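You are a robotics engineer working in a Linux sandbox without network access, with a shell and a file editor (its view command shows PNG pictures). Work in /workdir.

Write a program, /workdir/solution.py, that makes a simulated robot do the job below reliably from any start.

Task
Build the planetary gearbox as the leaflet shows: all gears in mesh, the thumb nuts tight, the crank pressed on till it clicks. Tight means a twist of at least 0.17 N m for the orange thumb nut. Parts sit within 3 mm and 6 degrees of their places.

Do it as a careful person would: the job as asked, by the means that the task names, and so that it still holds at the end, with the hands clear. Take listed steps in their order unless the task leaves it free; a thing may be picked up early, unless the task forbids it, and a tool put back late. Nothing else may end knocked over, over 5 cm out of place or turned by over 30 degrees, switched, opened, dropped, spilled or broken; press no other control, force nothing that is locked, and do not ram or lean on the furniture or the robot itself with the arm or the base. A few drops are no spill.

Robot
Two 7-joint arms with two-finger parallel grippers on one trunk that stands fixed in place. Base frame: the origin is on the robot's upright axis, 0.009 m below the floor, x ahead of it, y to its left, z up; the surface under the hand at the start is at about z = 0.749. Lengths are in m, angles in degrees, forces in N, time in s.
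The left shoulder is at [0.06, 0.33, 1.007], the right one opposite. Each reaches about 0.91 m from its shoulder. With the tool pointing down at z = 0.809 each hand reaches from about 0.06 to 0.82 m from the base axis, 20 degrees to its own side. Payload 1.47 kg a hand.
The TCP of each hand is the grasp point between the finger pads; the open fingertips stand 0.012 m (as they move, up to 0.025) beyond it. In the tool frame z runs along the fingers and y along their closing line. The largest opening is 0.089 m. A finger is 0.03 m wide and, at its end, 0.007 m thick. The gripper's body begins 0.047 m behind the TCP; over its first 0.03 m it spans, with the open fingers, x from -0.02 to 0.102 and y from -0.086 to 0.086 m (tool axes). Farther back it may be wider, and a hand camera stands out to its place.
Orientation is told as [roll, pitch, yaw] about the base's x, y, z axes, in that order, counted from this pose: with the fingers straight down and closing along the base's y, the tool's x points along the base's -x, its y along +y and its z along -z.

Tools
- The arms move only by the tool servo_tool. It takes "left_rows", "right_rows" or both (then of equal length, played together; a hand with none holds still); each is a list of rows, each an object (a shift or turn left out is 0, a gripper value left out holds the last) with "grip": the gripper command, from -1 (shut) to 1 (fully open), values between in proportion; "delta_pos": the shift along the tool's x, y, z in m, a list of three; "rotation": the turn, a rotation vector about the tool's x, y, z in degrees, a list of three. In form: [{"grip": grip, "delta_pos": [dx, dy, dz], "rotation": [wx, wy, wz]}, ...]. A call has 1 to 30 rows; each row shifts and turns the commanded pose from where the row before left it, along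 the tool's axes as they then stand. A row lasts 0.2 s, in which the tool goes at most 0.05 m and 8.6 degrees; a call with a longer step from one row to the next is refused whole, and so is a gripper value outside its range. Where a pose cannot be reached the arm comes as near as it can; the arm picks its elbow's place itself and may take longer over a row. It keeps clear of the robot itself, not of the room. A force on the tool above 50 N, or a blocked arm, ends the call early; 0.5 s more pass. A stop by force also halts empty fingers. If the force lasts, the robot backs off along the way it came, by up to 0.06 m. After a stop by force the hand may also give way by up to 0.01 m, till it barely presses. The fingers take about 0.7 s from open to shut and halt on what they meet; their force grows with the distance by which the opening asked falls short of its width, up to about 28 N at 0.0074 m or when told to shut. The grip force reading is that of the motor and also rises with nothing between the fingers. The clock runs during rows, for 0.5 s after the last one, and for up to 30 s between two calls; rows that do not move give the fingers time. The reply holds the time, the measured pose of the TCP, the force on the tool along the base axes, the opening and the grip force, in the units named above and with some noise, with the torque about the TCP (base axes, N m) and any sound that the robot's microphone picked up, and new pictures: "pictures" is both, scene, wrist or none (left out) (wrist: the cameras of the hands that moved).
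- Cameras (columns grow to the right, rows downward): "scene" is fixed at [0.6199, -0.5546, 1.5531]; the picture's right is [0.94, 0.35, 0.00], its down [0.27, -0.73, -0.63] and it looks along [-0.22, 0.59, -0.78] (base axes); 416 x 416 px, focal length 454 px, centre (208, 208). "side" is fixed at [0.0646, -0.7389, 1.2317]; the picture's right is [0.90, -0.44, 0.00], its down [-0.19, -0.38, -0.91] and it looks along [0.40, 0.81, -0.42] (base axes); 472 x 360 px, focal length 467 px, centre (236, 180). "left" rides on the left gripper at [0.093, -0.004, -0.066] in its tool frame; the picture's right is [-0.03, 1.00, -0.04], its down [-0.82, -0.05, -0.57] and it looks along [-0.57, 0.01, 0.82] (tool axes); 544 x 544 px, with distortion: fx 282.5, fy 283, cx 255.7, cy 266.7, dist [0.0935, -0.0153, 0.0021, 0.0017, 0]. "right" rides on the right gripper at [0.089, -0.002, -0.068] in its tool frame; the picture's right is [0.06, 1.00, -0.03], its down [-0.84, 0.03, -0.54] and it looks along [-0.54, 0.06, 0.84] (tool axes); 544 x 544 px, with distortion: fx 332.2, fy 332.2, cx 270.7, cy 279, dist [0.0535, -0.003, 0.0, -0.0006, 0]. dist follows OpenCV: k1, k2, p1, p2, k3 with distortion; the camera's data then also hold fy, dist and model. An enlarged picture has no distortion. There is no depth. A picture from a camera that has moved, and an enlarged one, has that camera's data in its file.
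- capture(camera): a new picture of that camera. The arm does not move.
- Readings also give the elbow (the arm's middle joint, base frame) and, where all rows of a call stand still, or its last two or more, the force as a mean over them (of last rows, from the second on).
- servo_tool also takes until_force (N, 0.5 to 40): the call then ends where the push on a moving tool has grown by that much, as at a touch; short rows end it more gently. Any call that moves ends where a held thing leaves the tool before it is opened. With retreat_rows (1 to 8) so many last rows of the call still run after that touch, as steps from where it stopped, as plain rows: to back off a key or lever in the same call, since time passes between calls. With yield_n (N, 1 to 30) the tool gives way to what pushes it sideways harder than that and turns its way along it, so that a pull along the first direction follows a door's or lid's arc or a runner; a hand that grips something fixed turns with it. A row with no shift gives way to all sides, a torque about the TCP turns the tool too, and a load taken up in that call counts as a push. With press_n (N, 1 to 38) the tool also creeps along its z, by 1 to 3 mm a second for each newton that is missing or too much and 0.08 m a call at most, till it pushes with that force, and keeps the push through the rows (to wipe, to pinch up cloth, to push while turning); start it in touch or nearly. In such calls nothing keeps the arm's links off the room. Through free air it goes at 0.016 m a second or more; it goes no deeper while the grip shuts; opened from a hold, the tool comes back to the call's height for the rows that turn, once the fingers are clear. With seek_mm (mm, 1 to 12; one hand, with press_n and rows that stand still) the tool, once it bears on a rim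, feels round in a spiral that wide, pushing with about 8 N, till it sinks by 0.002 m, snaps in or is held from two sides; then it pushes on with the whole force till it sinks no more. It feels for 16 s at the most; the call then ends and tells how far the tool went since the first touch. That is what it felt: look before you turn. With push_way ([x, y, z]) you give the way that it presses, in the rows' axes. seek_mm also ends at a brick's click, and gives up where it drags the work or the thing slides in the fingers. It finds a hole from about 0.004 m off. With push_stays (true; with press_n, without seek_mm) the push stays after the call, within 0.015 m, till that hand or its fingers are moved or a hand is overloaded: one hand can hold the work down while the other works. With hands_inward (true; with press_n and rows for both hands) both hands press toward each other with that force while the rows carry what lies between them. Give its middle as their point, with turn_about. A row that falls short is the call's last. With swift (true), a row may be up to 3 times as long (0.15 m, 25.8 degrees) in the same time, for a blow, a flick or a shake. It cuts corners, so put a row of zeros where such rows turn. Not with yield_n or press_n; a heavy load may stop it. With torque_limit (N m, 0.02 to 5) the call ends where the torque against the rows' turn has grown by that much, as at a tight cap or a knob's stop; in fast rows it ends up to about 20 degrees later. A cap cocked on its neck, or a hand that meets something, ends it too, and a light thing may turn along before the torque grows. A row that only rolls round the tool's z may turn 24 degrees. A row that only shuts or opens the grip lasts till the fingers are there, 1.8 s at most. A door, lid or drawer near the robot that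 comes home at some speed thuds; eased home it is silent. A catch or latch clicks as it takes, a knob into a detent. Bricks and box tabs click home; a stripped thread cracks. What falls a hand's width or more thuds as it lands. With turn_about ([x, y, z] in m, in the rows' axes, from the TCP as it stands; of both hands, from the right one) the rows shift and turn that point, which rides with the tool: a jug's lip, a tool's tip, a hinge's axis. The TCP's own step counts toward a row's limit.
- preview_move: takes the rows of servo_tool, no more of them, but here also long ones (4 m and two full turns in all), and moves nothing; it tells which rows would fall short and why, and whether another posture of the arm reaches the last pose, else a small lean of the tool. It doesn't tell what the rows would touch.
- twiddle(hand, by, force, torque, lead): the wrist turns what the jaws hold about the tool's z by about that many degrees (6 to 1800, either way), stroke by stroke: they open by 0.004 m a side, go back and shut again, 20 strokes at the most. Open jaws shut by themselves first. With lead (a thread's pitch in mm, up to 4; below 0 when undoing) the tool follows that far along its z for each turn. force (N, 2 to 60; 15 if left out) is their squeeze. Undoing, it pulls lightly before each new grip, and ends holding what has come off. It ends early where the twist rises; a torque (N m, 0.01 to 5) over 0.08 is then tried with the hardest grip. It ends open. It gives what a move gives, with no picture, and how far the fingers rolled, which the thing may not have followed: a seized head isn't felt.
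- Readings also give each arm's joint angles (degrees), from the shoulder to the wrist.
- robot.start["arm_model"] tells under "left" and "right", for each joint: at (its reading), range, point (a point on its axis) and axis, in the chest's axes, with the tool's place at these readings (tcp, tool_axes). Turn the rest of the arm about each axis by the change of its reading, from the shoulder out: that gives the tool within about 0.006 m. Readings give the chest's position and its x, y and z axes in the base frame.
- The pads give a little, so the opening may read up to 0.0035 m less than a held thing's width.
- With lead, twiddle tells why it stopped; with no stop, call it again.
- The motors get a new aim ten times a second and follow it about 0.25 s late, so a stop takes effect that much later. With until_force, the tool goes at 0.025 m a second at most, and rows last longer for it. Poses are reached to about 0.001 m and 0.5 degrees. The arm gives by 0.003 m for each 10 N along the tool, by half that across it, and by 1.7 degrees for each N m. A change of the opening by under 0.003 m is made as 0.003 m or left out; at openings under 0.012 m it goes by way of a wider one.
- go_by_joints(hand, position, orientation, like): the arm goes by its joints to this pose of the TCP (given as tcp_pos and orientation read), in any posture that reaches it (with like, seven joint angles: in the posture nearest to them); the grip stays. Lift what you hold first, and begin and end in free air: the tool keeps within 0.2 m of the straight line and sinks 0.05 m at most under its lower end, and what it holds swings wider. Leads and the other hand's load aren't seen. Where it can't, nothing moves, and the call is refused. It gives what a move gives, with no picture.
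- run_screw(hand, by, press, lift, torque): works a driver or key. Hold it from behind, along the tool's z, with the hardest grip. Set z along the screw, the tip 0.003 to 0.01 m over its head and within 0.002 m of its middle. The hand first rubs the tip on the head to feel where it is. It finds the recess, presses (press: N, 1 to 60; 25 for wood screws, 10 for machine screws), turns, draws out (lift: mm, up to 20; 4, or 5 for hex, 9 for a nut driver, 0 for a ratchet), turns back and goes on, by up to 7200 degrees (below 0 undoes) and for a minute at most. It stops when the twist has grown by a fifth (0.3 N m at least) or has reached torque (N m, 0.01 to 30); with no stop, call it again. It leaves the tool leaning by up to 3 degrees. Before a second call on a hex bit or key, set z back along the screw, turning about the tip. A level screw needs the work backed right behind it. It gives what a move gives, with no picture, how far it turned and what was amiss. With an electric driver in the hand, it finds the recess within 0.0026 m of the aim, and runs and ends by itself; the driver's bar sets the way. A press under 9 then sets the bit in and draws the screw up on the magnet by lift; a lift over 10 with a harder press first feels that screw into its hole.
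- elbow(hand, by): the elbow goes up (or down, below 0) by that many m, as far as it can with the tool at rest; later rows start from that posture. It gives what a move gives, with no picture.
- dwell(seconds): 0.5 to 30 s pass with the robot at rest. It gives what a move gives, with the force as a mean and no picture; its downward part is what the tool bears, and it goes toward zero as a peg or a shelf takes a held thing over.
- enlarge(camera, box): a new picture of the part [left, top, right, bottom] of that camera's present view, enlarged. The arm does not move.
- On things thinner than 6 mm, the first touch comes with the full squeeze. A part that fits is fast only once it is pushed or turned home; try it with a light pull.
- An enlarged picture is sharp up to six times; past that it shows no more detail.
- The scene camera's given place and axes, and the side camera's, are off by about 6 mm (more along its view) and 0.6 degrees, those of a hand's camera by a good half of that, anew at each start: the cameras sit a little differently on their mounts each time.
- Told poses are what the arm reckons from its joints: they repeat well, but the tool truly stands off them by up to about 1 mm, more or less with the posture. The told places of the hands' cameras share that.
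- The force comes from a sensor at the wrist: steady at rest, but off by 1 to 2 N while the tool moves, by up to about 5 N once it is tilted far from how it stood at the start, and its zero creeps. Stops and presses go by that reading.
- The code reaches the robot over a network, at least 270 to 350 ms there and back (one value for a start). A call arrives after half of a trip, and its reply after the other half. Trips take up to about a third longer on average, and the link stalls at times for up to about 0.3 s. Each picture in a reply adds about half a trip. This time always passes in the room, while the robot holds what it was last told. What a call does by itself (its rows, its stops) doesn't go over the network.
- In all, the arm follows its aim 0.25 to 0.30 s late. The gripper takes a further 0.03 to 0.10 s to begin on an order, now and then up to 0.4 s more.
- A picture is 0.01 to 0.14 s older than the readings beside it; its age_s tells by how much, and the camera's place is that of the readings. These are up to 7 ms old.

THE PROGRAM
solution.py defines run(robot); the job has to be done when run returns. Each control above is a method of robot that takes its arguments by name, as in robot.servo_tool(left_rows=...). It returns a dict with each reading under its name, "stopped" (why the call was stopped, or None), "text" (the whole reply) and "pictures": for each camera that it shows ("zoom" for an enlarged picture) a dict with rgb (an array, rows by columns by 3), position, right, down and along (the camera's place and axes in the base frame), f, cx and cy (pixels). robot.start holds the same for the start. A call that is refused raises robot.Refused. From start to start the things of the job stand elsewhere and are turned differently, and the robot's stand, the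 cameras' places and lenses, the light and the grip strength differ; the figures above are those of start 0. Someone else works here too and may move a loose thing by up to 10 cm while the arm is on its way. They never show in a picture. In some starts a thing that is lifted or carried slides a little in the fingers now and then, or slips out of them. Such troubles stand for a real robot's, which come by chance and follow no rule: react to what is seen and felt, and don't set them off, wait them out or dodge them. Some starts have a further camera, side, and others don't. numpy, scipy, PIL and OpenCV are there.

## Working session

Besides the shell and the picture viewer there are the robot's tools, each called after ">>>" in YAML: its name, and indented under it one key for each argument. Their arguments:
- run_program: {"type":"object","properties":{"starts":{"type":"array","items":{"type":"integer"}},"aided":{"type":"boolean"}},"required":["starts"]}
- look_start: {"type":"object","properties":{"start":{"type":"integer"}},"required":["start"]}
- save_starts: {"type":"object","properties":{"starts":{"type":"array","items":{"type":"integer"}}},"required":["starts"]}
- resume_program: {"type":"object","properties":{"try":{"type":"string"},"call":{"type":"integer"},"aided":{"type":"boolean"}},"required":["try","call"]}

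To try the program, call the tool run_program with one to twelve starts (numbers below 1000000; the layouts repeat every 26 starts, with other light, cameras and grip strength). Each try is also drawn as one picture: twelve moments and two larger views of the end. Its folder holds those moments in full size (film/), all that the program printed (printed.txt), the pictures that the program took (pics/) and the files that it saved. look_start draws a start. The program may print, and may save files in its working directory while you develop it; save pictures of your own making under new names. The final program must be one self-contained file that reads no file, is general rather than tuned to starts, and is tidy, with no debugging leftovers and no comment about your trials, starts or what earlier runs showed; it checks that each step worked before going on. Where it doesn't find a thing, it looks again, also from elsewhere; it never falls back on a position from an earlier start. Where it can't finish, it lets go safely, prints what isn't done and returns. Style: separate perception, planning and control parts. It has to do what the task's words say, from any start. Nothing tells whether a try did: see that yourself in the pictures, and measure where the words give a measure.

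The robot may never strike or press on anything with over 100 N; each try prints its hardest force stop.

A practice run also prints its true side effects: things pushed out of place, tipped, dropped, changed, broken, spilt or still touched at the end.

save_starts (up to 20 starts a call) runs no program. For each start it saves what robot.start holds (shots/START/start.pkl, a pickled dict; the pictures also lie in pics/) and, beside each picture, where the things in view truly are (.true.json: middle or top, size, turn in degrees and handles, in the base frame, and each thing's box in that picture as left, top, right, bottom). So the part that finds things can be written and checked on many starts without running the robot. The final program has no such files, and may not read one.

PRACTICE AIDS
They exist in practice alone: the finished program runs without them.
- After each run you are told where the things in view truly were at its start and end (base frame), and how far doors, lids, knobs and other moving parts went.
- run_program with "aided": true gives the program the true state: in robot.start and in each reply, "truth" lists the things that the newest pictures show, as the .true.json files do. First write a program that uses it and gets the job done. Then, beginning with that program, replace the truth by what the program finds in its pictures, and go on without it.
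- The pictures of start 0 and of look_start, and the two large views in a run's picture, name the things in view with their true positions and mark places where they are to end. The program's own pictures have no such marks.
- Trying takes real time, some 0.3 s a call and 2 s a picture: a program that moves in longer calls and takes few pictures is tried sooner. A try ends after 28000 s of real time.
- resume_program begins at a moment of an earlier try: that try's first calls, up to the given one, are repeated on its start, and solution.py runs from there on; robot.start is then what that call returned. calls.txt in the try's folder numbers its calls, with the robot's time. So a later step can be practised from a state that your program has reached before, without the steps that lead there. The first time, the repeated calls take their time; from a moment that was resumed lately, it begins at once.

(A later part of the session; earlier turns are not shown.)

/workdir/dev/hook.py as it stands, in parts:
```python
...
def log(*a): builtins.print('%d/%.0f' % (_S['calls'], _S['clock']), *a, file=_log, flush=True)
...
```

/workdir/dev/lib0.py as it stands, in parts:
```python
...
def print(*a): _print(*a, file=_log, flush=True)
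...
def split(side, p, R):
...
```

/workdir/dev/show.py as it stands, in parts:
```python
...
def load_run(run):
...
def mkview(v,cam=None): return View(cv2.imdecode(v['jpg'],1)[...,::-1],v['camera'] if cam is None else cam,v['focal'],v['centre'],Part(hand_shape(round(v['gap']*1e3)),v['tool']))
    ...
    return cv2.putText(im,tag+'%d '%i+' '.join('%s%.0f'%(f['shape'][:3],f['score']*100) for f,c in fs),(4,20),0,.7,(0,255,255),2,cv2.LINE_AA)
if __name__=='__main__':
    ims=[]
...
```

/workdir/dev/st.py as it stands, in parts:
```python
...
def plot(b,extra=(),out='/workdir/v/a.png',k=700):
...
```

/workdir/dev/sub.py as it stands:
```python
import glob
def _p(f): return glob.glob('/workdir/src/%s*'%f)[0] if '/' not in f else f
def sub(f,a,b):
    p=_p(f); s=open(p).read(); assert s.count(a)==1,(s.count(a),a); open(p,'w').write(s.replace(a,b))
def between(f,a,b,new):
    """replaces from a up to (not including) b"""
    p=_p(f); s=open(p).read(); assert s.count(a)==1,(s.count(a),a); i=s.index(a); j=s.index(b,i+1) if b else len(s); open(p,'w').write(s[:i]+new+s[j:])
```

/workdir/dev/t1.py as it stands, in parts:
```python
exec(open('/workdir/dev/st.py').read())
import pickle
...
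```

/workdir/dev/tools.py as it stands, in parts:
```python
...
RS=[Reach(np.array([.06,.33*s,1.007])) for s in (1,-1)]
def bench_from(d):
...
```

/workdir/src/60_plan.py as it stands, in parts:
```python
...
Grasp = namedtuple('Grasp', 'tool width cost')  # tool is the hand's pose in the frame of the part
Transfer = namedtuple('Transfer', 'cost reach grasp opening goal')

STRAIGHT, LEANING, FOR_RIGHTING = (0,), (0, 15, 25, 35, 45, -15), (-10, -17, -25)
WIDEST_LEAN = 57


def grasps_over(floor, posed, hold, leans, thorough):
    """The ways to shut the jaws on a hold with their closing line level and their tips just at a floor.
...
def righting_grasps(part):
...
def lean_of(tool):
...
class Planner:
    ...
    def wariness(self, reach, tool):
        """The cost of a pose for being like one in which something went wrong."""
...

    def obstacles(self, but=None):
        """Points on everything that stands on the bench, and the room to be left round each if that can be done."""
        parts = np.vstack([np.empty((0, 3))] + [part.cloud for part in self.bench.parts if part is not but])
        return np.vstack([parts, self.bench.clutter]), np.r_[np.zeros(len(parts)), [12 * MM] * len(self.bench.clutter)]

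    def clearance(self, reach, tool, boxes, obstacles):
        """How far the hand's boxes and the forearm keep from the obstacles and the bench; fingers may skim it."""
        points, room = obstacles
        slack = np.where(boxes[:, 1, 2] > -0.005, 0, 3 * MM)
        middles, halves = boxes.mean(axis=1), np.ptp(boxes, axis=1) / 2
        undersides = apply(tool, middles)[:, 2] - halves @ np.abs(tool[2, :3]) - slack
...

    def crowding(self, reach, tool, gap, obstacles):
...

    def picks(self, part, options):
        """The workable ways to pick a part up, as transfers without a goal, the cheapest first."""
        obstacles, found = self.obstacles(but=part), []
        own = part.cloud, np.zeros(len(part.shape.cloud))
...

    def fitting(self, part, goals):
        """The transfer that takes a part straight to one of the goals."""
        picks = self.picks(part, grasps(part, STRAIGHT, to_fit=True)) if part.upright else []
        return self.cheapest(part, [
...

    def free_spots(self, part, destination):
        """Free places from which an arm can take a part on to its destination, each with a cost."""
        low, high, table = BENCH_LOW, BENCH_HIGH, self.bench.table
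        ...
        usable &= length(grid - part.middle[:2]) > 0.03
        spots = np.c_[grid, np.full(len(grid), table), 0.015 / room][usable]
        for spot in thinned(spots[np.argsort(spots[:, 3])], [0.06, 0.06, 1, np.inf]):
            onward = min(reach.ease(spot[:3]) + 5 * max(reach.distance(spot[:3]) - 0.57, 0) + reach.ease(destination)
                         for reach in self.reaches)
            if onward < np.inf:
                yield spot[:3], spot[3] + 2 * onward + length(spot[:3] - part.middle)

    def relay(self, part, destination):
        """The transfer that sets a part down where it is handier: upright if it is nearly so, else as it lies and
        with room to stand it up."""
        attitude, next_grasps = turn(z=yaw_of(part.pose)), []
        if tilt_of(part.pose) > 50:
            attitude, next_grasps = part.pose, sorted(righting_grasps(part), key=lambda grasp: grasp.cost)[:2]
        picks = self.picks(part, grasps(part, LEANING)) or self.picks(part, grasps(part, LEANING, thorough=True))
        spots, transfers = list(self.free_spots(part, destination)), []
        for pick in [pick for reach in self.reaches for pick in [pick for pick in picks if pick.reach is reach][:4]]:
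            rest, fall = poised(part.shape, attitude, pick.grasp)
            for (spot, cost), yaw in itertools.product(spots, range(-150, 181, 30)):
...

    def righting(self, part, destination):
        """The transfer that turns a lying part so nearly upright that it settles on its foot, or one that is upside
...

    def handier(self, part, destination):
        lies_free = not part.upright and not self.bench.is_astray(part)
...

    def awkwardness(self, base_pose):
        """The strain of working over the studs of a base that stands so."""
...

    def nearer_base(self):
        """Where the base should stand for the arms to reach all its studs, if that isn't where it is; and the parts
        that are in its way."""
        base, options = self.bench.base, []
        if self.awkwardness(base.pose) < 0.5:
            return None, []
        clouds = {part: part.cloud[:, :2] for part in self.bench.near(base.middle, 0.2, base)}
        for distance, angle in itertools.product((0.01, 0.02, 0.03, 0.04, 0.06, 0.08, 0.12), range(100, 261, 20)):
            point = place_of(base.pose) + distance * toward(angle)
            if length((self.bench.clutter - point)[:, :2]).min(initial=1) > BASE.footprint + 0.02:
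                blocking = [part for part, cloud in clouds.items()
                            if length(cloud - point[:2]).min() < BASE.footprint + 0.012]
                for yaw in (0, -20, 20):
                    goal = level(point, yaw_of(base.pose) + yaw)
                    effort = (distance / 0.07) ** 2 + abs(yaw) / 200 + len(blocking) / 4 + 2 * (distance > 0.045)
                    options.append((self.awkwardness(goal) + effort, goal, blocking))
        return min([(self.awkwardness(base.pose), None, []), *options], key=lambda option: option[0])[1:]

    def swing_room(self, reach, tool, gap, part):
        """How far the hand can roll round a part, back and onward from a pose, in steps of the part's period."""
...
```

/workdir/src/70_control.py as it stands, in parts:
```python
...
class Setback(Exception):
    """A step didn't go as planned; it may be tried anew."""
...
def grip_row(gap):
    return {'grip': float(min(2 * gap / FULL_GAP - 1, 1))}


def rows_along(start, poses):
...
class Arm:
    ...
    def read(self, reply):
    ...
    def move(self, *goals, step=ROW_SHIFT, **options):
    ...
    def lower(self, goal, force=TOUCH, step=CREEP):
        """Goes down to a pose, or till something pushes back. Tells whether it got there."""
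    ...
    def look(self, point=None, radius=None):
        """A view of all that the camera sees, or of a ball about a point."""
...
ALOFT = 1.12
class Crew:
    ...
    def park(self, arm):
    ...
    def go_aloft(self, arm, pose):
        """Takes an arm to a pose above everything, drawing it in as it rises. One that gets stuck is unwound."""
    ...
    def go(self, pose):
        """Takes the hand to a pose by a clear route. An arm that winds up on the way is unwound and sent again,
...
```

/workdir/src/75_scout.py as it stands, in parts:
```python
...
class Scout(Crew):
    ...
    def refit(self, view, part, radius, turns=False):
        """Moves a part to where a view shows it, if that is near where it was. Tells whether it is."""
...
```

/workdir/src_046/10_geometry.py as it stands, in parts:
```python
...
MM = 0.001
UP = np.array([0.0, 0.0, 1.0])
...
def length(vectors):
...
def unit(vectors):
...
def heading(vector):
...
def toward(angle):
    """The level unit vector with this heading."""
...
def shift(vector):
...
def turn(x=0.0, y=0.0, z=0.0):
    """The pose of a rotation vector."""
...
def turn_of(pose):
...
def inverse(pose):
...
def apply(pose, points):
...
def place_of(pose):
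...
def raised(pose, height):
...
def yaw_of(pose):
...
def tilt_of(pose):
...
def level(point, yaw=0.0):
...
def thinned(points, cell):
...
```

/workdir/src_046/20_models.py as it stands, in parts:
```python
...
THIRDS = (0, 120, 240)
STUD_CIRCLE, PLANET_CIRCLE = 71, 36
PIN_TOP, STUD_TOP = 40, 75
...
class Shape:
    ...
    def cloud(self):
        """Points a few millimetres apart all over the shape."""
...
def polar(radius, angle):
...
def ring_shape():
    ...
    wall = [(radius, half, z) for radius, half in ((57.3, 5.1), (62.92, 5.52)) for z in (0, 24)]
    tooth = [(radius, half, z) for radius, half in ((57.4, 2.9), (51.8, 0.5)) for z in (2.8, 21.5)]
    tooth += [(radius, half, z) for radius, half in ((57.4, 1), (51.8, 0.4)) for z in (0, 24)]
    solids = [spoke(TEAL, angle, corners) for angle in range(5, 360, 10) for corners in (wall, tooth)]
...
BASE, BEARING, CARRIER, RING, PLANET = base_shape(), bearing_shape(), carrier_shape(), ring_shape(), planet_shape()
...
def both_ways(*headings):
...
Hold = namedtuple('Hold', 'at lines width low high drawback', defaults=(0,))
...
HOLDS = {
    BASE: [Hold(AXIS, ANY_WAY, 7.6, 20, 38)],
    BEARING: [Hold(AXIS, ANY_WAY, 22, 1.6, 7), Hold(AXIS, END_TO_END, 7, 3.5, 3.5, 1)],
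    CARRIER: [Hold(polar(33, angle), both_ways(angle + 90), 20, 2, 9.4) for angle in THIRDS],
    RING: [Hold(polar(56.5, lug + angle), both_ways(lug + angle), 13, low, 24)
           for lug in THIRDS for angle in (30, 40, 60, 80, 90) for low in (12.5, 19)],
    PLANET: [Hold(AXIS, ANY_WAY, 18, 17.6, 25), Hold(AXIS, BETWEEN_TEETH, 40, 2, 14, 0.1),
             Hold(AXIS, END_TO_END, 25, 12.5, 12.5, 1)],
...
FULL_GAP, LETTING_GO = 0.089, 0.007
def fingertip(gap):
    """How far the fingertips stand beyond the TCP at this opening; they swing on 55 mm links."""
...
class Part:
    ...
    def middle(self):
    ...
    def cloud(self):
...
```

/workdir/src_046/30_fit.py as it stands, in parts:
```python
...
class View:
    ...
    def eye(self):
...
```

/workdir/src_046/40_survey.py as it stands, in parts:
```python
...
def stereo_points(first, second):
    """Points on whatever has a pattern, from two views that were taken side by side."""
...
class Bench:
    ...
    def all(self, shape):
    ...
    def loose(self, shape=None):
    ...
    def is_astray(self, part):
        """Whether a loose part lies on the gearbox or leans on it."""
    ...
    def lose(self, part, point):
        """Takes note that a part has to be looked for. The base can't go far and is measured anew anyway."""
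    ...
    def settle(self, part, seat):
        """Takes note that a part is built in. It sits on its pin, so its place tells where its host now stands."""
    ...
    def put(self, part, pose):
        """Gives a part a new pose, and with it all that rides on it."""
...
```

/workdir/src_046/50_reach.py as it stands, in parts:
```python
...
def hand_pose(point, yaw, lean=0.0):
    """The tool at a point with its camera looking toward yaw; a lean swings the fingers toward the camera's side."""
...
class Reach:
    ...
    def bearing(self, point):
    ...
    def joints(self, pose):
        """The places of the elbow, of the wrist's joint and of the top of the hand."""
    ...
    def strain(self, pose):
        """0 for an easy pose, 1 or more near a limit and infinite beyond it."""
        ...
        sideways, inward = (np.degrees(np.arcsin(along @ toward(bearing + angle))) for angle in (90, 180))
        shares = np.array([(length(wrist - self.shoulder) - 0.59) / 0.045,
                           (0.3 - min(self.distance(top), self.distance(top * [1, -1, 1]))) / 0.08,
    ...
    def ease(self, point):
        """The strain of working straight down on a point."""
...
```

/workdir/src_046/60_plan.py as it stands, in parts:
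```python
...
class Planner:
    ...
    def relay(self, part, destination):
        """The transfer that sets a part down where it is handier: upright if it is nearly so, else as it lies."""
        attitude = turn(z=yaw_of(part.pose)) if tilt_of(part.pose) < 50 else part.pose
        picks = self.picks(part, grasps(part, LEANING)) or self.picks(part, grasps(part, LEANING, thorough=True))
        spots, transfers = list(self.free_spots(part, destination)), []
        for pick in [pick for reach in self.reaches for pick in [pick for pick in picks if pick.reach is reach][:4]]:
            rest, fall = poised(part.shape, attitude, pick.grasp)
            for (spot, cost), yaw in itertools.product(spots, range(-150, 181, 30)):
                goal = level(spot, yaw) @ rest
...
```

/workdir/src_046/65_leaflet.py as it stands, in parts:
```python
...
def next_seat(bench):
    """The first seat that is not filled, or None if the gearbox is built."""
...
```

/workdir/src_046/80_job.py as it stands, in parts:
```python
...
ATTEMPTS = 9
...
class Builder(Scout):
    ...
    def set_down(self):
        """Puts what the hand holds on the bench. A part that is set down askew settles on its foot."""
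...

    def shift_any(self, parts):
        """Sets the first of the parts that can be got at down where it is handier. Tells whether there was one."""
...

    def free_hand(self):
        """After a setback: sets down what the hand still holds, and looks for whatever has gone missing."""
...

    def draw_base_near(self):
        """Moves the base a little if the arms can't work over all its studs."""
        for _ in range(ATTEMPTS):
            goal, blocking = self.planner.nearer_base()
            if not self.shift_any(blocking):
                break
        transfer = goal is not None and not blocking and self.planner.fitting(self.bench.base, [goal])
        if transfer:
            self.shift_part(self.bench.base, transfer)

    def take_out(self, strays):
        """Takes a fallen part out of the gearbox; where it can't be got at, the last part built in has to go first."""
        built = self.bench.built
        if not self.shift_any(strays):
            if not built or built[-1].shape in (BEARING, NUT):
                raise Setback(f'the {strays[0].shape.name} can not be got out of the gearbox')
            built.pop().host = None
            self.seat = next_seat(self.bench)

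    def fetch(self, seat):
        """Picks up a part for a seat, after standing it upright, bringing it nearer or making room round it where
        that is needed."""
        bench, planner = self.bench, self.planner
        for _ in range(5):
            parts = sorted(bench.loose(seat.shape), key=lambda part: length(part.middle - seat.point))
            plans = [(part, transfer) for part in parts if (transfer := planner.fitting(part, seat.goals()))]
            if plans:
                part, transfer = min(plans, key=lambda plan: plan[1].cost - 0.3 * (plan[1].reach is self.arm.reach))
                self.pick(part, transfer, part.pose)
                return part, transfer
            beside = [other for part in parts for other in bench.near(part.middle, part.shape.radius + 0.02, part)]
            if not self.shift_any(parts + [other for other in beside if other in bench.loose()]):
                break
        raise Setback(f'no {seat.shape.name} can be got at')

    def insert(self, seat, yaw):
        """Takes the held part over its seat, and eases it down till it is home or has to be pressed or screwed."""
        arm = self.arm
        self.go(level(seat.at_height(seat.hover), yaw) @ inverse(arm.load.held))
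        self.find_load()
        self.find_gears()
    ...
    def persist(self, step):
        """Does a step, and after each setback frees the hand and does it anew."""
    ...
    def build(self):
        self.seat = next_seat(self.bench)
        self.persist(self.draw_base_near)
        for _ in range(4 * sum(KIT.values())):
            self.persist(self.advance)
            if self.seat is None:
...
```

View /workdir/v/a.png

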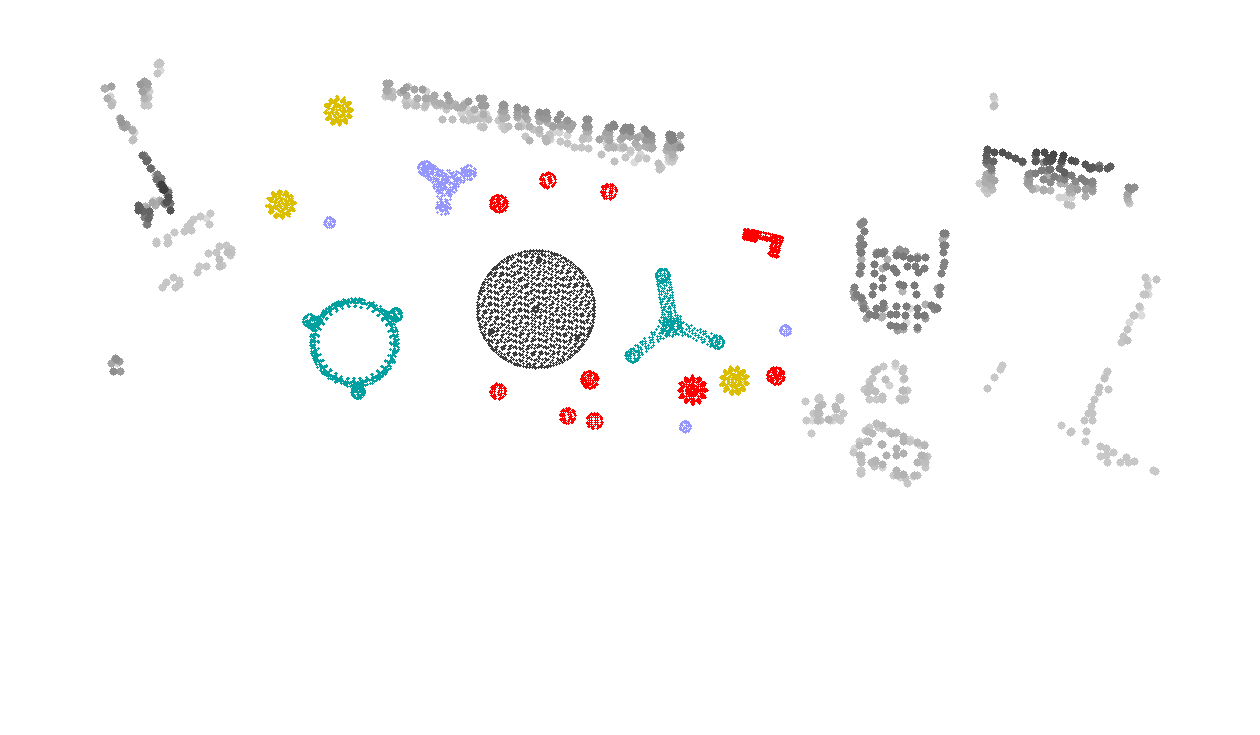

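```bash
cd /workdir && cat > dev/x_reach.py <<'E'
def _survey(self):
    for arm in self.arms: self.park(arm)
    arm=self.arms[0]; r=arm.reach
    for lean,z in ((57,0.86),(45,0.86)):
        at=lambda d: hand_pose([*(r.shoulder+d*toward(8))[:2],z],188,lean)
        self.go_aloft(arm, raised(at(0.7),ALOFT-z))
        span=lambda p: length(r.joints(p)[1]-r.shoulder)
        for want in (0.62,0.635,0.640,0.643,0.646,0.649,0.652):
            d=min(np.arange(.8,.95,.0002),key=lambda d:abs(span(at(d))-want))
            ok=arm.move(at(d),step=0.03 if want==0.62 else 0.005)
            e=inverse(at(d))@arm.pose
            builtins.print(lean,want,'%.3f'%d,ok,'%.4f'%span(arm.pose),(place_of(arm.pose)-place_of(at(d)))*1e3,turn_of(e),np.round(arm.angles))
        ok=arm.move(at(0.75),step=0.005,until_force=5); builtins.print(ok,(place_of(arm.pose)-place_of(at(.75)))*1e3,np.round(arm.angles))
    self.park(arm)
    raise SystemExit
Builder.survey = _survey
E
python3 dev/mk.py exp=dev/x_reach.py
```

```text
(no output)
```

>>> run_program:
  starts: [42]

```text
start 42: the program ran to its end; ended at 63 s after 23 calls; force stops 0; side effects: none; picture: runs/049_start42/film.png
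truly, at the start (base frame, m): gearbox base middle [0.758, 0.135, 0.781], turned -94.0 degrees; red bearing middle [0.64, 0.189, 0.747], turned 122.0 degrees; red bearing middle [0.598, 0.051, 0.747], turned 74.0 degrees; red bearing middle [0.941, 0.118, 0.747], turned -118.0 degrees; red bearing middle [0.605, 0.089, 0.747], turned 74.0 degrees; red bearing middle [0.925, 0.031, 0.747], turned 98.0 degrees; planet carrier middle [0.929, 0.264, 0.753], turned 174.0 degrees; ring gear middle [0.714, 0.387, 0.755], turned -146.0 degrees; planet gear middle [0.653, -0.147, 0.756], turned 17.0 degrees; planet gear middle [0.907, 0.499, 0.756], turned 6.0 degrees; planet gear middle [1.04, 0.418, 0.756], turned -145.0 degrees; sun gear middle [0.64, -0.088, 0.771], turned 120.0 degrees; three-armed bridge middle [0.753, -0.054, 0.748], turned -81.0 degrees; white spacer middle [0.881, 0.43, 0.752], turned -58.0 degrees; white spacer middle [0.588, -0.078, 0.752], turned -80.0 degrees; white spacer middle [0.726, -0.22, 0.752], turned 120.0 degrees
truly, at the end (base frame, m): gearbox base middle [0.758, 0.135, 0.781], turned -94.0 degrees; red bearing middle [0.64, 0.189, 0.747], turned 122.0 degrees; red bearing middle [0.598, 0.051, 0.747], turned 74.0 degrees; red bearing middle [0.941, 0.118, 0.747], turned -118.0 degrees; red bearing middle [0.605, 0.089, 0.747], turned 74.0 degrees; red bearing middle [0.925, 0.031, 0.747], turned 98.0 degrees; planet carrier middle [0.929, 0.264, 0.753], turned 174.0 degrees; ring gear middle [0.714, 0.387, 0.755], turned -146.0 degrees; planet gear middle [0.653, -0.147, 0.756], turned 17.0 degrees; planet gear middle [0.907, 0.499, 0.756], turned 6.0 degrees; planet gear middle [1.04, 0.418, 0.756], turned -145.0 degrees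; sun gear middle [0.64, -0.088, 0.771], turned 120.0 degrees; three-armed bridge middle [0.753, -0.054, 0.748], turned -81.0 degrees; white spacer middle [0.881, 0.43, 0.752], turned -58.0 degrees; white spacer middle [0.588, -0.078, 0.752], turned -80.0 degrees; white spacer middle [0.726, -0.22, 0.752], turned 120.0 degrees
57 0.62 0.864 True 0.6207 [ 0.4  0.5 -0.6] [ 0.  -0.2  0.1] [ -1.  70.  -7.  53.  37.   1. -29.]
57 0.635 0.879 True 0.6348 [-0.3 -0.  -0.2] [ 0.  -0.1  0.1] [ -1.  76. -12.  43.  35.   6. -23.]
57 0.64 0.884 True 0.6397 [-0.3 -0.8  0.2] [ 0.  -0.1  0.1] [ -1.  78. -14.  39.  34.   8. -20.]
57 0.643 0.887 True 0.6433 [ 0.1 -0.2 -0.3] [ 0.  -0.2  0.1] [ -1.  81. -16.  35.  33.  10. -18.]
57 0.646 0.890 True 0.6460 [-0.   0.   0.4] [ 0.1 -0.1  0.1] [ -2.  83. -17.  30.  32.  12. -15.]
57 0.649 0.893 True 0.6482 [-0.9  1.   0.4] [ 0.2 -0.  -0.1] [ -5.  88. -13.  20.  19.  15.  -6.]
57 0.652 0.896 False 0.6483 [-3.6 -0.8 -0.1] [ 0.2 -0.  -0.1] [ -5.  87. -12.  22.  18.  14.  -6.]
True [-0.2 -0.3 -0.2] [-17.  47.  16.  99.  22. -24. -29.]
45 0.62 0.848 True 0.6200 [-0.   0.7  1.4] [ 0.2  0.  -0.2] [  3.  66. -18.  55.  34.  17. -18.]
45 0.635 0.863 True 0.6351 [ 0.1  0.2 -0.1] [ 0.2  0.  -0.2] [  1.  72. -20.  45.  32.  22. -14.]
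45 0.64 0.868 True 0.6392 [-0.7 -0.5  0.3] [ 0.2 -0.  -0.1] [  0.  74. -21.  40.  31.  24. -13.]
45 0.643 0.871 True 0.6419 [-1.  -0.2  0. ] [-0.1  0.   0.1] [ -0.  75. -20.  37.  31.  25. -12.]
45 0.646 0.874 True 0.6460 [0.  0.7 0. ] [-0.   0.   0.1] [ -2.  79. -21.  31.  29.  28. -10.]
45 0.649 0.877 True 0.6481 [-0.8 -0.5 -0.2] [-0.   0.   0.1] [ -4.  84. -21.  21.  27.  32.  -7.]
45 0.652 0.880 False 0.6479 [-4.  -0.7 -1.2] [-0.1  0.   0.1] [ -4.  85. -21.  20.  26.  32.  -6.]
True [-0.1  0.3  0.7] [ -0.  43.  -5.  93.  36.  -2. -31.]
```

```bash
cd /workdir && rm -rf src_048 && cp -r src src_048 && cat > /tmp/e.py <<'E'
exec(open('/workdir/dev/sub.py').read())
import re
sub('50','''        shares = np.array([(length(wrist - self.shoulder) - 0.59) / 0.045,''','''        stretch = 0.055 if wrist[2] < self.shoulder[2] - 0.04 else 0.045  # a low wrist draws in as the hand rises
        shares = np.array([(length(wrist - self.shoulder) - 0.59) / stretch,''')
sub('20','''           for lug in THIRDS for angle in (30, 40, 60, 80, 90) for low in (12.5, 19)],
''','''           for lug in THIRDS for angle in (30, 40, 60, 80, 90) for low in (12.5, 19)],
''')
sub('20','''}

FULL_GAP''','''}
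RING_LUGS = [Hold(polar(STUD_CIRCLE, lug), both_ways(lug + 90), 18, 2, 24) for lug in THIRDS]

FULL_GAP''')
sub('20','''STUD_CIRCLE, PLANET_CIRCLE = 71, 36''','''STUD_CIRCLE, PLANET_CIRCLE, RING_BORE = 71, 36, 51.8''')
sub('20','''((57.4, 2.9), (51.8, 0.5))''','''((57.4, 2.9), (RING_BORE, 0.5))''')
sub('20','''((57.4, 1), (51.8, 0.4))''','''((57.4, 1), (RING_BORE, 0.4))''')
sub('60','''Transfer = namedtuple('Transfer', 'cost reach grasp opening goal')

STRAIGHT, LEANING, FOR_RIGHTING = (0,), (0, 15, 25, 35, 45, -15), (-10, -17, -25)
WIDEST_LEAN = 57
''','''Transfer = namedtuple('Transfer', 'cost reach grasp opening goal')
Haul = namedtuple('Haul', 'part transfer pull ground')  # ground is the points over which the rake passes

STRAIGHT, LEANING, FOR_RIGHTING, FOR_RAKING = (0,), (0, 15, 25, 35, 45, 55, -15), (-10, -17, -25), (25, 40, 55)
WIDEST_LEAN = 57
NOWHERE = np.empty((0, 3))
''')
between('60','    def obstacles(self, but=None):','    def clearance(','''    def obstacles(self, *but):
        """Points on everything that stands on the bench, and the room to be left round each if that can be done."""
        parts = np.vstack([NOWHERE] + [part.cloud for part in self.bench.parts if part not in but])
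        return np.vstack([parts, self.bench.clutter]), np.r_[np.zeros(len(parts)), [12 * MM] * len(self.bench.clutter)]

    def in_the_way(self, ground, *but):
        """The parts that stand on some ground or close beside it."""
        tree = cKDTree(ground[:, :2])
        return [part for part in self.bench.parts if part not in but and tree.query(part.cloud[:, :2])[0].min() < 0.01]

''')
p=_p('60'); s=open(p).read(); s=s.replace('self.obstacles(but=part)','self.obstacles(part)'); open(p,'w').write(s)
sub('60','''    def fitting(self, part, goals):''','''    def fitting(self, part, goals, leans=STRAIGHT):''')
sub('60','''grasps(part, STRAIGHT, to_fit=True)''','''grasps(part, leans, to_fit=True)''')
sub('60','''    def free_spots(self, part, destination):
        """Free places from which an arm can take a part on to its destination, each with a cost."""''','''    def free_spots(self, part, destination, reserved):
        """Free places off some reserved ground from which an arm can take a part to its destination, with costs."""''')
sub('60','''cKDTree(self.obstacles(part)[0][:, :2])''','''cKDTree(np.vstack([self.obstacles(part)[0], reserved])[:, :2])''')
sub('60','''    def relay(self, part, destination):''','''    def relay(self, part, spots):''')
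sub('60','''thorough=True))
        spots, transfers = list(self.free_spots(part, destination)), []
''','''thorough=True))
        transfers = []
''')
sub('60','''    def righting(self, part, destination):''','''    def righting(self, part, spots):''')
sub('60','''        spots, transfers = list(self.free_spots(part, destination)), []
        picks = self.picks(part, righting_grasps(part))
''','''        picks, transfers = self.picks(part, righting_grasps(part)), []
''')
between('60','    def handier(self, part, destination):','    def awkwardness(','''    def handier(self, part, destination, reserved):
        spots = list(self.free_spots(part, destination, reserved))
        lies_free = not part.upright and not self.bench.is_astray(part)
        return (lies_free and self.righting(part, spots)) or self.relay(part, spots)

    def hauls(self, parts, ring):
        """The ways to rake a far part into reach with the ring gear, which is held by a lug and laid round it."""
        picks = self.picks(ring, [grasp for lug, floor in itertools.product(RING_LUGS, (3 * MM, 9 * MM))
                                  for grasp in grasps_over(floor, np.eye(4), lug, FOR_RAKING, thorough=True)])
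        for part, reach, aside, play, target in itertools.product(parts, self.reaches, (0, -15, 15), (0.01, 0.005),
                                                                  (0.8, 0.83)):
            way, distance = reach.bearing(part.middle) + aside, reach.distance(part.middle)
            point = np.r_[part.middle[:2] - polar(RING_BORE * MM - part.shape.footprint - play, way), self.bench.table]
            pull = (target - distance - play) * toward(way)
            ground = np.vstack([apply(level(point + stage, way + 180), RING.corners) for stage in np.linspace(0, pull)])
            blocking = self.in_the_way(ground, part, ring)
            if (self.bench.base in blocking or length(part.middle + pull - ring.middle) < RING.radius + 0.04
                    or cKDTree(ground).query(self.bench.clutter)[0].min(initial=1) < 0.01):
                continue
            obstacles = self.obstacles(part, ring, *blocking)
            for pick in [pick for pick in picks if pick.reach is reach]:
                goal = level(point + 1.5 * MM * UP, way - heading(pick.grasp.tool[:3, 2]))
                cost = pick.cost + reach.strain(goal @ pick.grasp.tool) + len(blocking) + 2 * MM / play + 5 * target
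                if cost < np.inf:
                    cost += self.wariness(reach, goal @ pick.grasp.tool) + max(
                        self.crowding(reach, shift(stage) @ goal @ pick.grasp.tool, pick.grasp.width, obstacles)
                        for stage in np.linspace(0, pull, 5))
                if cost < np.inf:
                    yield Haul(part, pick._replace(goal=goal, cost=cost), pull, ground)

''')
between('60','    def nearer_base(self):','    def swing_room(','''    def nearer_base(self):
        """Where the base should stand for the arms to reach all its studs, if that isn't where it is."""
        base = self.bench.base
        options = [(self.awkwardness(base.pose), None)]
        if options[0][0] < 0.5:
            return None
        for distance, angle in itertools.product((0.01, 0.02, 0.03, 0.04, 0.06, 0.08, 0.12), range(100, 261, 20)):
            point = place_of(base.pose) + distance * toward(angle)
            if length((self.bench.clutter - point)[:, :2]).min(initial=1) > BASE.footprint + 0.02:
                blocking = self.in_the_way(BASE.cloud + point, base)
                for yaw in (0, -10, 20):
                    goal = level(point, yaw_of(base.pose) + yaw)
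                    effort = (distance / 0.07) ** 2 + abs(yaw) / 200 + len(blocking) / 4 + 2 * (distance > 0.045)
                    options.append((self.awkwardness(goal) + effort, goal))
        return min(options, key=lambda option: option[0])[1]

''')
between('80','    def shift_any(self, parts):','    def free_hand(','''    def shift_any(self, parts, destination, reserved=NOWHERE):
        """Sets the first of the parts that can be got at down where it is handier. Tells whether there was one."""
        for part in parts:
            transfer = self.planner.handier(part, destination, reserved)
            if transfer:
                self.shift_part(part, transfer)
                return True
        return False

''')
between('80','    def draw_base_near(self):','    def take_out(','''    def draw_base_near(self):
        """Moves the base if the arms can't work over all its studs."""
        base, planner = self.bench.base, self.planner
        for _ in range(ATTEMPTS):
            goal = planner.nearer_base()
            if goal is None:
                return
            ground = apply(goal, BASE.cloud)
            blocking = planner.in_the_way(ground, base)
            if not self.shift_any(blocking, place_of(goal), ground):
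                transfer = planner.fitting(base, [goal]) or planner.fitting(base, [goal], LEANING)
                if transfer and not blocking:
                    self.shift_part(base, transfer)
                return

    def rake(self, ring, haul):
        """Lays the ring gear round a part and draws it along. The part is then looked for anew."""
        part, spot = haul.part, haul.part.middle
        self.pick(ring, haul.transfer, ring.pose)
        arm, tool = self.arm, haul.transfer.goal @ haul.transfer.grasp.tool
        self.go(raised(tool, part.shape.height + 0.02))
        if not self.refit(arm.look(spot, part.shape.radius + 12 * MM), part, 8 * MM, True):
            self.bench.lose(part, spot)
            raise Setback(f'the {part.shape.name} is not where it was')
        tool = shift((part.middle - spot) * [1, 1, 0]) @ tool
        arm.move(raised(tool, part.shape.height + 0.01))
        arm.lower(tool, 3, step=2.5 * MM)
        arm.move(shift(haul.pull) @ arm.aim, step=5 * MM, until_force=8)
        part.pose = shift((place_of(arm.pose) - place_of(tool)) * [1, 1, 0]) @ part.pose
        eased = shift(-0.015 * unit(haul.pull)) @ arm.aim
        arm.move(eased, raised(eased, part.shape.height + 0.02), step=8 * MM)
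        self.set_down()
        self.bench.lose(part, part.middle)

    def gather(self):
        """Rakes in the parts that no arm can reach, while the ring gear is still free to do that with."""
        bench, planner = self.bench, self.planner
        for _ in range(2 * ATTEMPTS):
            self.free_hand()
            far = [part for part in bench.loose() if part.shape.footprint < 0.04 and not planner.can_reach(part)]
            hauls = [haul for ring in bench.loose(RING) if far for haul in planner.hauls(far, ring)]
            if not hauls:
                return
            haul, ring = min(hauls, key=lambda haul: haul.transfer.cost), bench.loose(RING)[0]
            if not self.shift_any(planner.in_the_way(haul.ground, haul.part, ring), self.seat.point, haul.ground):
                self.rake(ring, haul)

''')
sub('60','''    def picks(self, part, options):''','''    def can_reach(self, part):
        return any(reach.strain(part.pose @ grasp.tool) < np.inf
                   for grasp in grasps(part, LEANING) for reach in self.reaches)

    def picks(self, part, options):''')
sub('80','if not self.shift_any(strays):','if not self.shift_any(strays, self.seat.point):')
sub('80','''if other in bench.loose()]):''','''if other in bench.loose()], seat.point):''')
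sub('80','''        self.persist(self.draw_base_near)
''','''        self.persist(self.draw_base_near)
        self.persist(self.gather)
''')
E
python3 /tmp/e.py; head -20 dev/show.py | cut -c1-200
cat > dev/dry.py <<'E'
"""planning only: dry.py RUN"""
exec(open('/workdir/dev/st.py').read())
for f in sorted(glob.glob('/workdir/src/[78]*.py')): exec(open(f).read())
import time,sys
np.set_printoptions(precision=3,suppress=True,linewidth=200)
def dry(b,P,verbose=True):
    J=Builder.__new__(Builder); J.bench,J.planner=b,P; J.seat=next_seat(b); T0=[time.time()]; n=[0]
    class A: reach=P.reaches[0]
    J.arm=A
    def say(*a):
        n[0]+=1
        if verbose: print(*a,'%.1fs'%(time.time()-T0[0]))
        T0[0]=time.time()
    def d(part,t): return part.shape.name,part.middle[:2],'LR'[t.reach is not P.reaches[0]],'lean %.0f c%.1f w%.0f'%(lean_of(part.pose@t.grasp.tool),t.cost,t.grasp.width*1e3),place_of(t.goal)[:2]
    def shift_part(part,t):
        say('shift',*d(part,t)); b.put(part,t.goal)
        if tilt_of(t.goal)<45: part.pose=level([*place_of(part.pose)[:2],b.table],yaw_of(part.pose))
    def rake(ring,h):
        say('RAKE',h.part.shape.name,h.part.middle[:2],*d(ring,h.transfer),h.pull,place_of(h.transfer.grasp.tool),'gc%.2f'%h.transfer.grasp.cost,[p.shape.name for p in P.in_the_way(h.ground,h.part,ring)]); h.part.pose=shift(h.pull*.95)@h.part.pose
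    J.shift_part,J.rake,J.free_hand,J.pick=shift_part,rake,lambda:0,lambda *a:0
    J.draw_base_near(); J.gather()
    if verbose: plot(b)
    while J.seat:
        part,t=J.fetch(J.seat); part.pose=t.goal; b.settle(part,J.seat); J.seat=next_seat(b)
    return n[0]
if __name__=='__main__':
    V,F,S=load_run(sys.argv[1]); b=bench_from(S[min(S)]); print('done',dry(b,Planner(b,RS)))
E
python3 dev/dry.py 045_start42
```

```text
"""show.py RUN id id ... : overlays of the best fit per shape"""
exec(open('/workdir/dev/tools.py').read())
BY={s.name:s for s in (*KIT,PIN,STUD)}
def load_run(run):
    f=open(glob.glob('/workdir/runs/%s/fits.pkl'%run)[0],'rb'); V,F,S={},[],{}
    while True:
        try: k,i,v=pickle.load(f)
        except Exception: return V,F,S
        if k=='view': V[i]=v
        elif k=='fit': F.append((i,v))
        else: S[i]=v
def mkview(v,cam=None): return View(cv2.imdecode(v['jpg'],1)[...,::-1],v['camera'] if cam is None else cam,v['focal'],v['centre'],Part(hand_shape(round(v['gap']*1e3)),v['tool']))
def oth(f): return [Part(BY[n],p) for n,p in f['others']]
def picture(V,F,i,tag=''):
    fs=[(f,f['cameras'][ids.index(i)]) for ids,f in F if i in ids]
    fs=[x for x in fs if x[0]['score']>.45] or sorted(fs,key=lambda x:x[0]['score'])[-1:]
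    v=mkview(V[i]); im=cv2.imdecode(V[i]['jpg'],1)
    for f,c in fs:
        v.camera=c
        for u in v.project(outline(v,BY[f['shape']],f['pose'],oth(f),1.5).points): cv2.circle(im,tuple(np.round(u*8).astype(int)),5,(255,0,255),-1,cv2.LINE_AA,3)
shift bearing [0.605 0.089] L lean 0 c2.6 w22 [0.64 0.31] 2.8s
shift bearing [0.641 0.189] L lean -0 c3.2 w22 [ 0.61 -0.02] 2.2s
shift gearbox base [0.758 0.134] L lean 15 c0.6 w8 [0.645 0.175] 1.5s
RAKE bearing [0.926 0.03 ] ring gear [0.71  0.394] L lean 25 c7.5 w18 [0.897 0.04 ] [-0.091  0.032 -0.   ] [-0.045  0.078  0.038] gc1.48 ['bearing'] 7.7s
shift thumb nut [0.909 0.187] L lean 45 c5.0 w24 [0.7  0.29] 4.8s
shift bearing [0.84 0.06] L lean 35 c5.1 w22 [0.71 0.39] 5.1s
RAKE bearing [0.942 0.117] ring gear [0.71  0.394] L lean 25 c6.5 w18 [0.911 0.116] [-0.087 -0.002 -0.   ] [-0.045  0.078  0.038] gc1.48 [] 4.4sTraceback (most recent call last):
  File "/workdir/dev/dry.py", line 27, in <module>
    V,F,S=load_run(sys.argv[1]); b=bench_from(S[min(S)]); print('done',dry(b,Planner(b,RS)))
                                                                       ~~~^^^^^^^^^^^^^^^^^
  File "/workdir/dev/dry.py", line 24, in dry
    part,t=J.fetch(J.seat); part.pose=t.goal; b.settle(part,J.seat); J.seat=next_seat(b)
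           ~~~~~~~^^^^^^^^
  File "<string>", line 165, in fetch
Setback: no planet carrier can be got at
```

View /workdir/v/a.png

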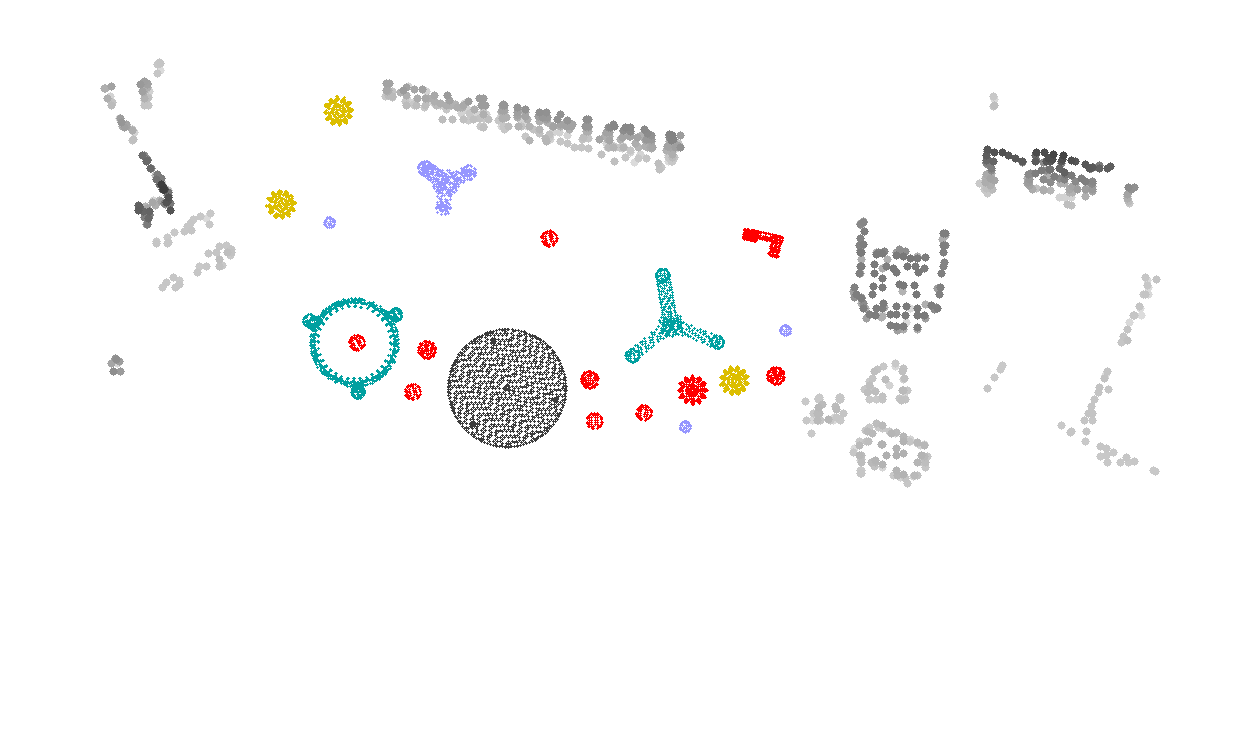

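```bash
cd /workdir && cat > /tmp/a.py <<'E'
__name__='x'
exec(open('/workdir/dev/dry.py').read())
V,F,S=load_run('045_start42'); b=bench_from(S[min(S)]); P=Planner(b,RS)
try: dry(b,P,False)
except Setback as e: print(e)
c=b.all(CARRIER)[0]; print(len(P.picks(c,grasps(c,LEANING))), list(P.free_spots(c,b.base.middle,NOWHERE)))
far=[p for p in b.loose() if not P.can_reach(p)]; print([(p.shape.name,p.middle) for p in far])
ring=b.all(RING)[0]; part=far[0]; reach=P.reaches[0]
picks = P.picks(ring, [grasp for lug, floor in itertools.product(RING_LUGS, (3 * MM, 9 * MM)) for grasp in grasps_over(floor, np.eye(4), lug, FOR_RAKING, thorough=True)])
way=reach.bearing(part.middle); point = np.r_[part.middle[:2] - polar(RING_BORE * MM - part.shape.footprint - .005, way), b.table]
for pick in picks:
    goal = level(point + 1.5 * MM * UP, way - heading(pick.grasp.tool[:3, 2])); t=goal@pick.grasp.tool
    tip=apply(pick.grasp.tool,[0,0,fingertip(.018)])
    print('%.0f c%.2f'%(lean_of(t),pick.cost),'tip r %.1f z %.1f'%(length(tip[:2])*1e3,tip[2]*1e3),'span %.4f'%length(reach.joints(t)[1]-reach.shoulder),pick.opening)
E
python3 /tmp/a.py
```

```text
no planet carrier can be got at
3 []
[('planet gear', array([1.041, 0.417, 0.755]))]
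25 c1.25 tip r 83.0 z 15.3 span 0.8586 0.032
25 c1.33 tip r 87.0 z 9.3 span 0.8629 0.032
25 c1.35 tip r 87.0 z 9.3 span 0.8629 0.032
25 c1.46 tip r 79.0 z 9.3 span 0.6971 0.032
25 c1.49 tip r 79.0 z 15.3 span 0.6968 0.032
40 c1.67 tip r 75.0 z 12.6 span 0.6570 0.032
25 c1.70 tip r 87.0 z 15.3 span 0.8626 0.032
25 c1.72 tip r 87.0 z 15.3 span 0.8626 0.032
40 c1.78 tip r 71.0 z 18.6 span 0.6602 0.032
55 c1.92 tip r 71.0 z 15.3 span 0.6401 0.032
55 c1.94 tip r 67.0 z 21.3 span 0.6426 0.032
40 c2.23 tip r 87.0 z 18.6 span 0.8171 0.032
40 c2.28 tip r 87.0 z 18.6 span 0.8171 0.032
```

```bash
cd /workdir && cat > /tmp/a.py <<'E'
__name__='x'
exec(open('/workdir/dev/dry.py').read())
import re
ims=[]
for run in ('045_start42','048_start62','048_start56','048_start63'):
    V,F,S=load_run(run); d=S[min(S)]; b=bench_from(d)
    L=open(f'/workdir/runs/{run}/log.txt').read().split('\n')
    starts=[int(l.split('/')[0]) for l in L if 'SURVEY_FROM' in l]
    pts=[]
    for s in starts:
        ids=sorted(i for i in V if i>s)[:2]; err=d['arms'][V[ids[0]]['side']=='right'][1]
        p=stereo_points(*[mkview(V[i],V[i]['camera']@err) for i in ids]); pts.append(p[abs(p[:,2]-b.table)<.005])
    pts=thinned(np.vstack(pts),.01); print(run,len(pts))
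    ims.append(plot(b,pts,k=380))
cv2.imwrite('/workdir/v/a.png',np.vstack([np.hstack(ims[:2]),np.hstack(ims[2:])]))
E
python3 /tmp/a.py
```

```text
045_start42 1345
048_start62 2037
048_start56 1744
048_start63 1647
```

View /workdir/v/a.png

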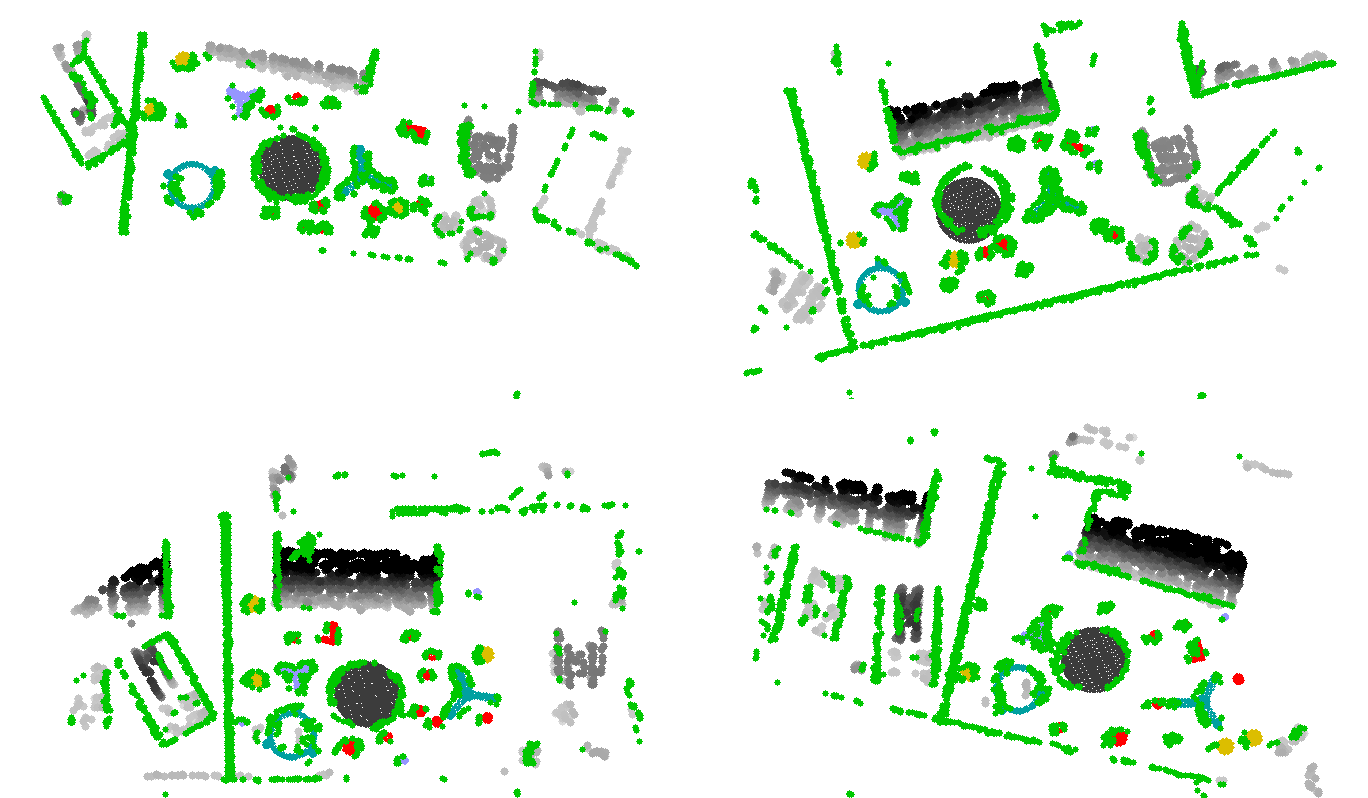

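```bash
cd /workdir && cat > /tmp/e.py <<'E'
exec(open('/workdir/dev/sub.py').read())
between('60','        spots = np.c_[grid','    def relay(','''        spots = np.c_[grid, np.full(len(grid), table), 0.015 / room][usable]
        handle = length(HOLDS[part.shape][0].at) * MM
        for *spot, cost in thinned(spots[np.argsort(spots[:, 3])], [0.06, 0.06, 1, np.inf]):
            onward = min(reach.ease(spot - handle * toward(reach.bearing(spot))) + reach.ease(destination)
                         + 5 * max(reach.distance(spot) - 0.57, 0) for reach in self.reaches)
            if onward < np.inf:
                yield spot, cost + 2 * onward + length(spot - part.middle)

''')
sub('60','''        """The transfer that sets a part down where it is handier: upright if it is nearly so, else as it lies and
        with room to stand it up."""
        attitude, next_grasps = turn(z=yaw_of(part.pose)), []
        if tilt_of(part.pose) > 50:
            attitude, next_grasps = part.pose, sorted(righting_grasps(part), key=lambda grasp: grasp.cost)[:2]
''','''        """The transfer that sets a part down where it is handier: upright if it is nearly so, else as it lies."""
        if tilt_of(part.pose) < 50:
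            attitude, options = turn(z=yaw_of(part.pose)), list(grasps(part, STRAIGHT, to_fit=True))
            next_grasps = options[::len(options) // 7 + 1]
        else:
            attitude, next_grasps = part.pose, sorted(righting_grasps(part), key=lambda grasp: grasp.cost)[:2]
''')
sub('60','''self.reaches, (0, -15, 15), (0.01, 0.005),
                                                                  (0.8, 0.83)):''','''self.reaches, range(-21, 22, 7),
                                                                  (0.01, 0.005), (0.8, 0.83)):''')
sub('60','''            obstacles = self.obstacles(part, ring, *blocking)
''','''            obstacles = self.obstacles(part, ring, *blocking)
            effort = sum(4 if other in parts else 1 for other in blocking) + 2 * MM / play + 5 * target
''')
sub('60',''' + len(blocking) + 2 * MM / play + 5 * target
''',''' + effort
''')
E
python3 /tmp/e.py; time python3 dev/dry.py 045_start42
```

```text
shift bearing [0.605 0.089] L lean 0 c2.6 w22 [0.64 0.31] 2.9s
shift bearing [0.641 0.189] L lean -0 c3.2 w22 [ 0.61 -0.02] 2.8s
shift gearbox base [0.758 0.134] L lean 15 c0.6 w8 [0.645 0.175] 1.5s
RAKE bearing [0.926 0.03 ] ring gear [0.71  0.394] L lean 40 c7.4 w18 [0.89  0.029] [-0.122 -0.004 -0.   ] [-0.046  0.079  0.032] gc1.66 ['bridge'] 15.5s
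shift thumb nut [0.909 0.187] L lean 45 c5.0 w24 [0.7  0.29] 9.9s
RAKE bearing [0.942 0.117] ring gear [0.71  0.394] L lean 25 c6.6 w18 [0.911 0.117] [-0.087 -0.001 -0.   ] [-0.045  0.078  0.032] gc1.45 [] 9.2s
shift planet carrier [0.938 0.263] L lean 35 c6.9 w20 [0.77 0.26] 5.6s
shift bearing [0.811 0.026] L lean 35 c4.0 w22 [0.64 0.31] 2.3s
shift planet gear [ 0.656 -0.149] R lean -0 c2.8 w40 [0.61 0.  ] 2.3s
shift planet gear [0.908 0.498] L lean 55 c4.2 w18 [0.65 0.35] 0.7sTraceback (most recent call last):
  File "/workdir/dev/dry.py", line 27, in <module>
    V,F,S=load_run(sys.argv[1]); b=bench_from(S[min(S)]); print('done',dry(b,Planner(b,RS)))
                                                                       ~~~^^^^^^^^^^^^^^^^^
  File "/workdir/dev/dry.py", line 24, in dry
    part,t=J.fetch(J.seat); part.pose=t.goal; b.settle(part,J.seat); J.seat=next_seat(b)
           ~~~~~~~^^^^^^^^
  File "<string>", line 165, in fetch
Setback: no planet gear can be got at

real	0m54.625s
user	0m54.728s
sys	0m0.116s
```

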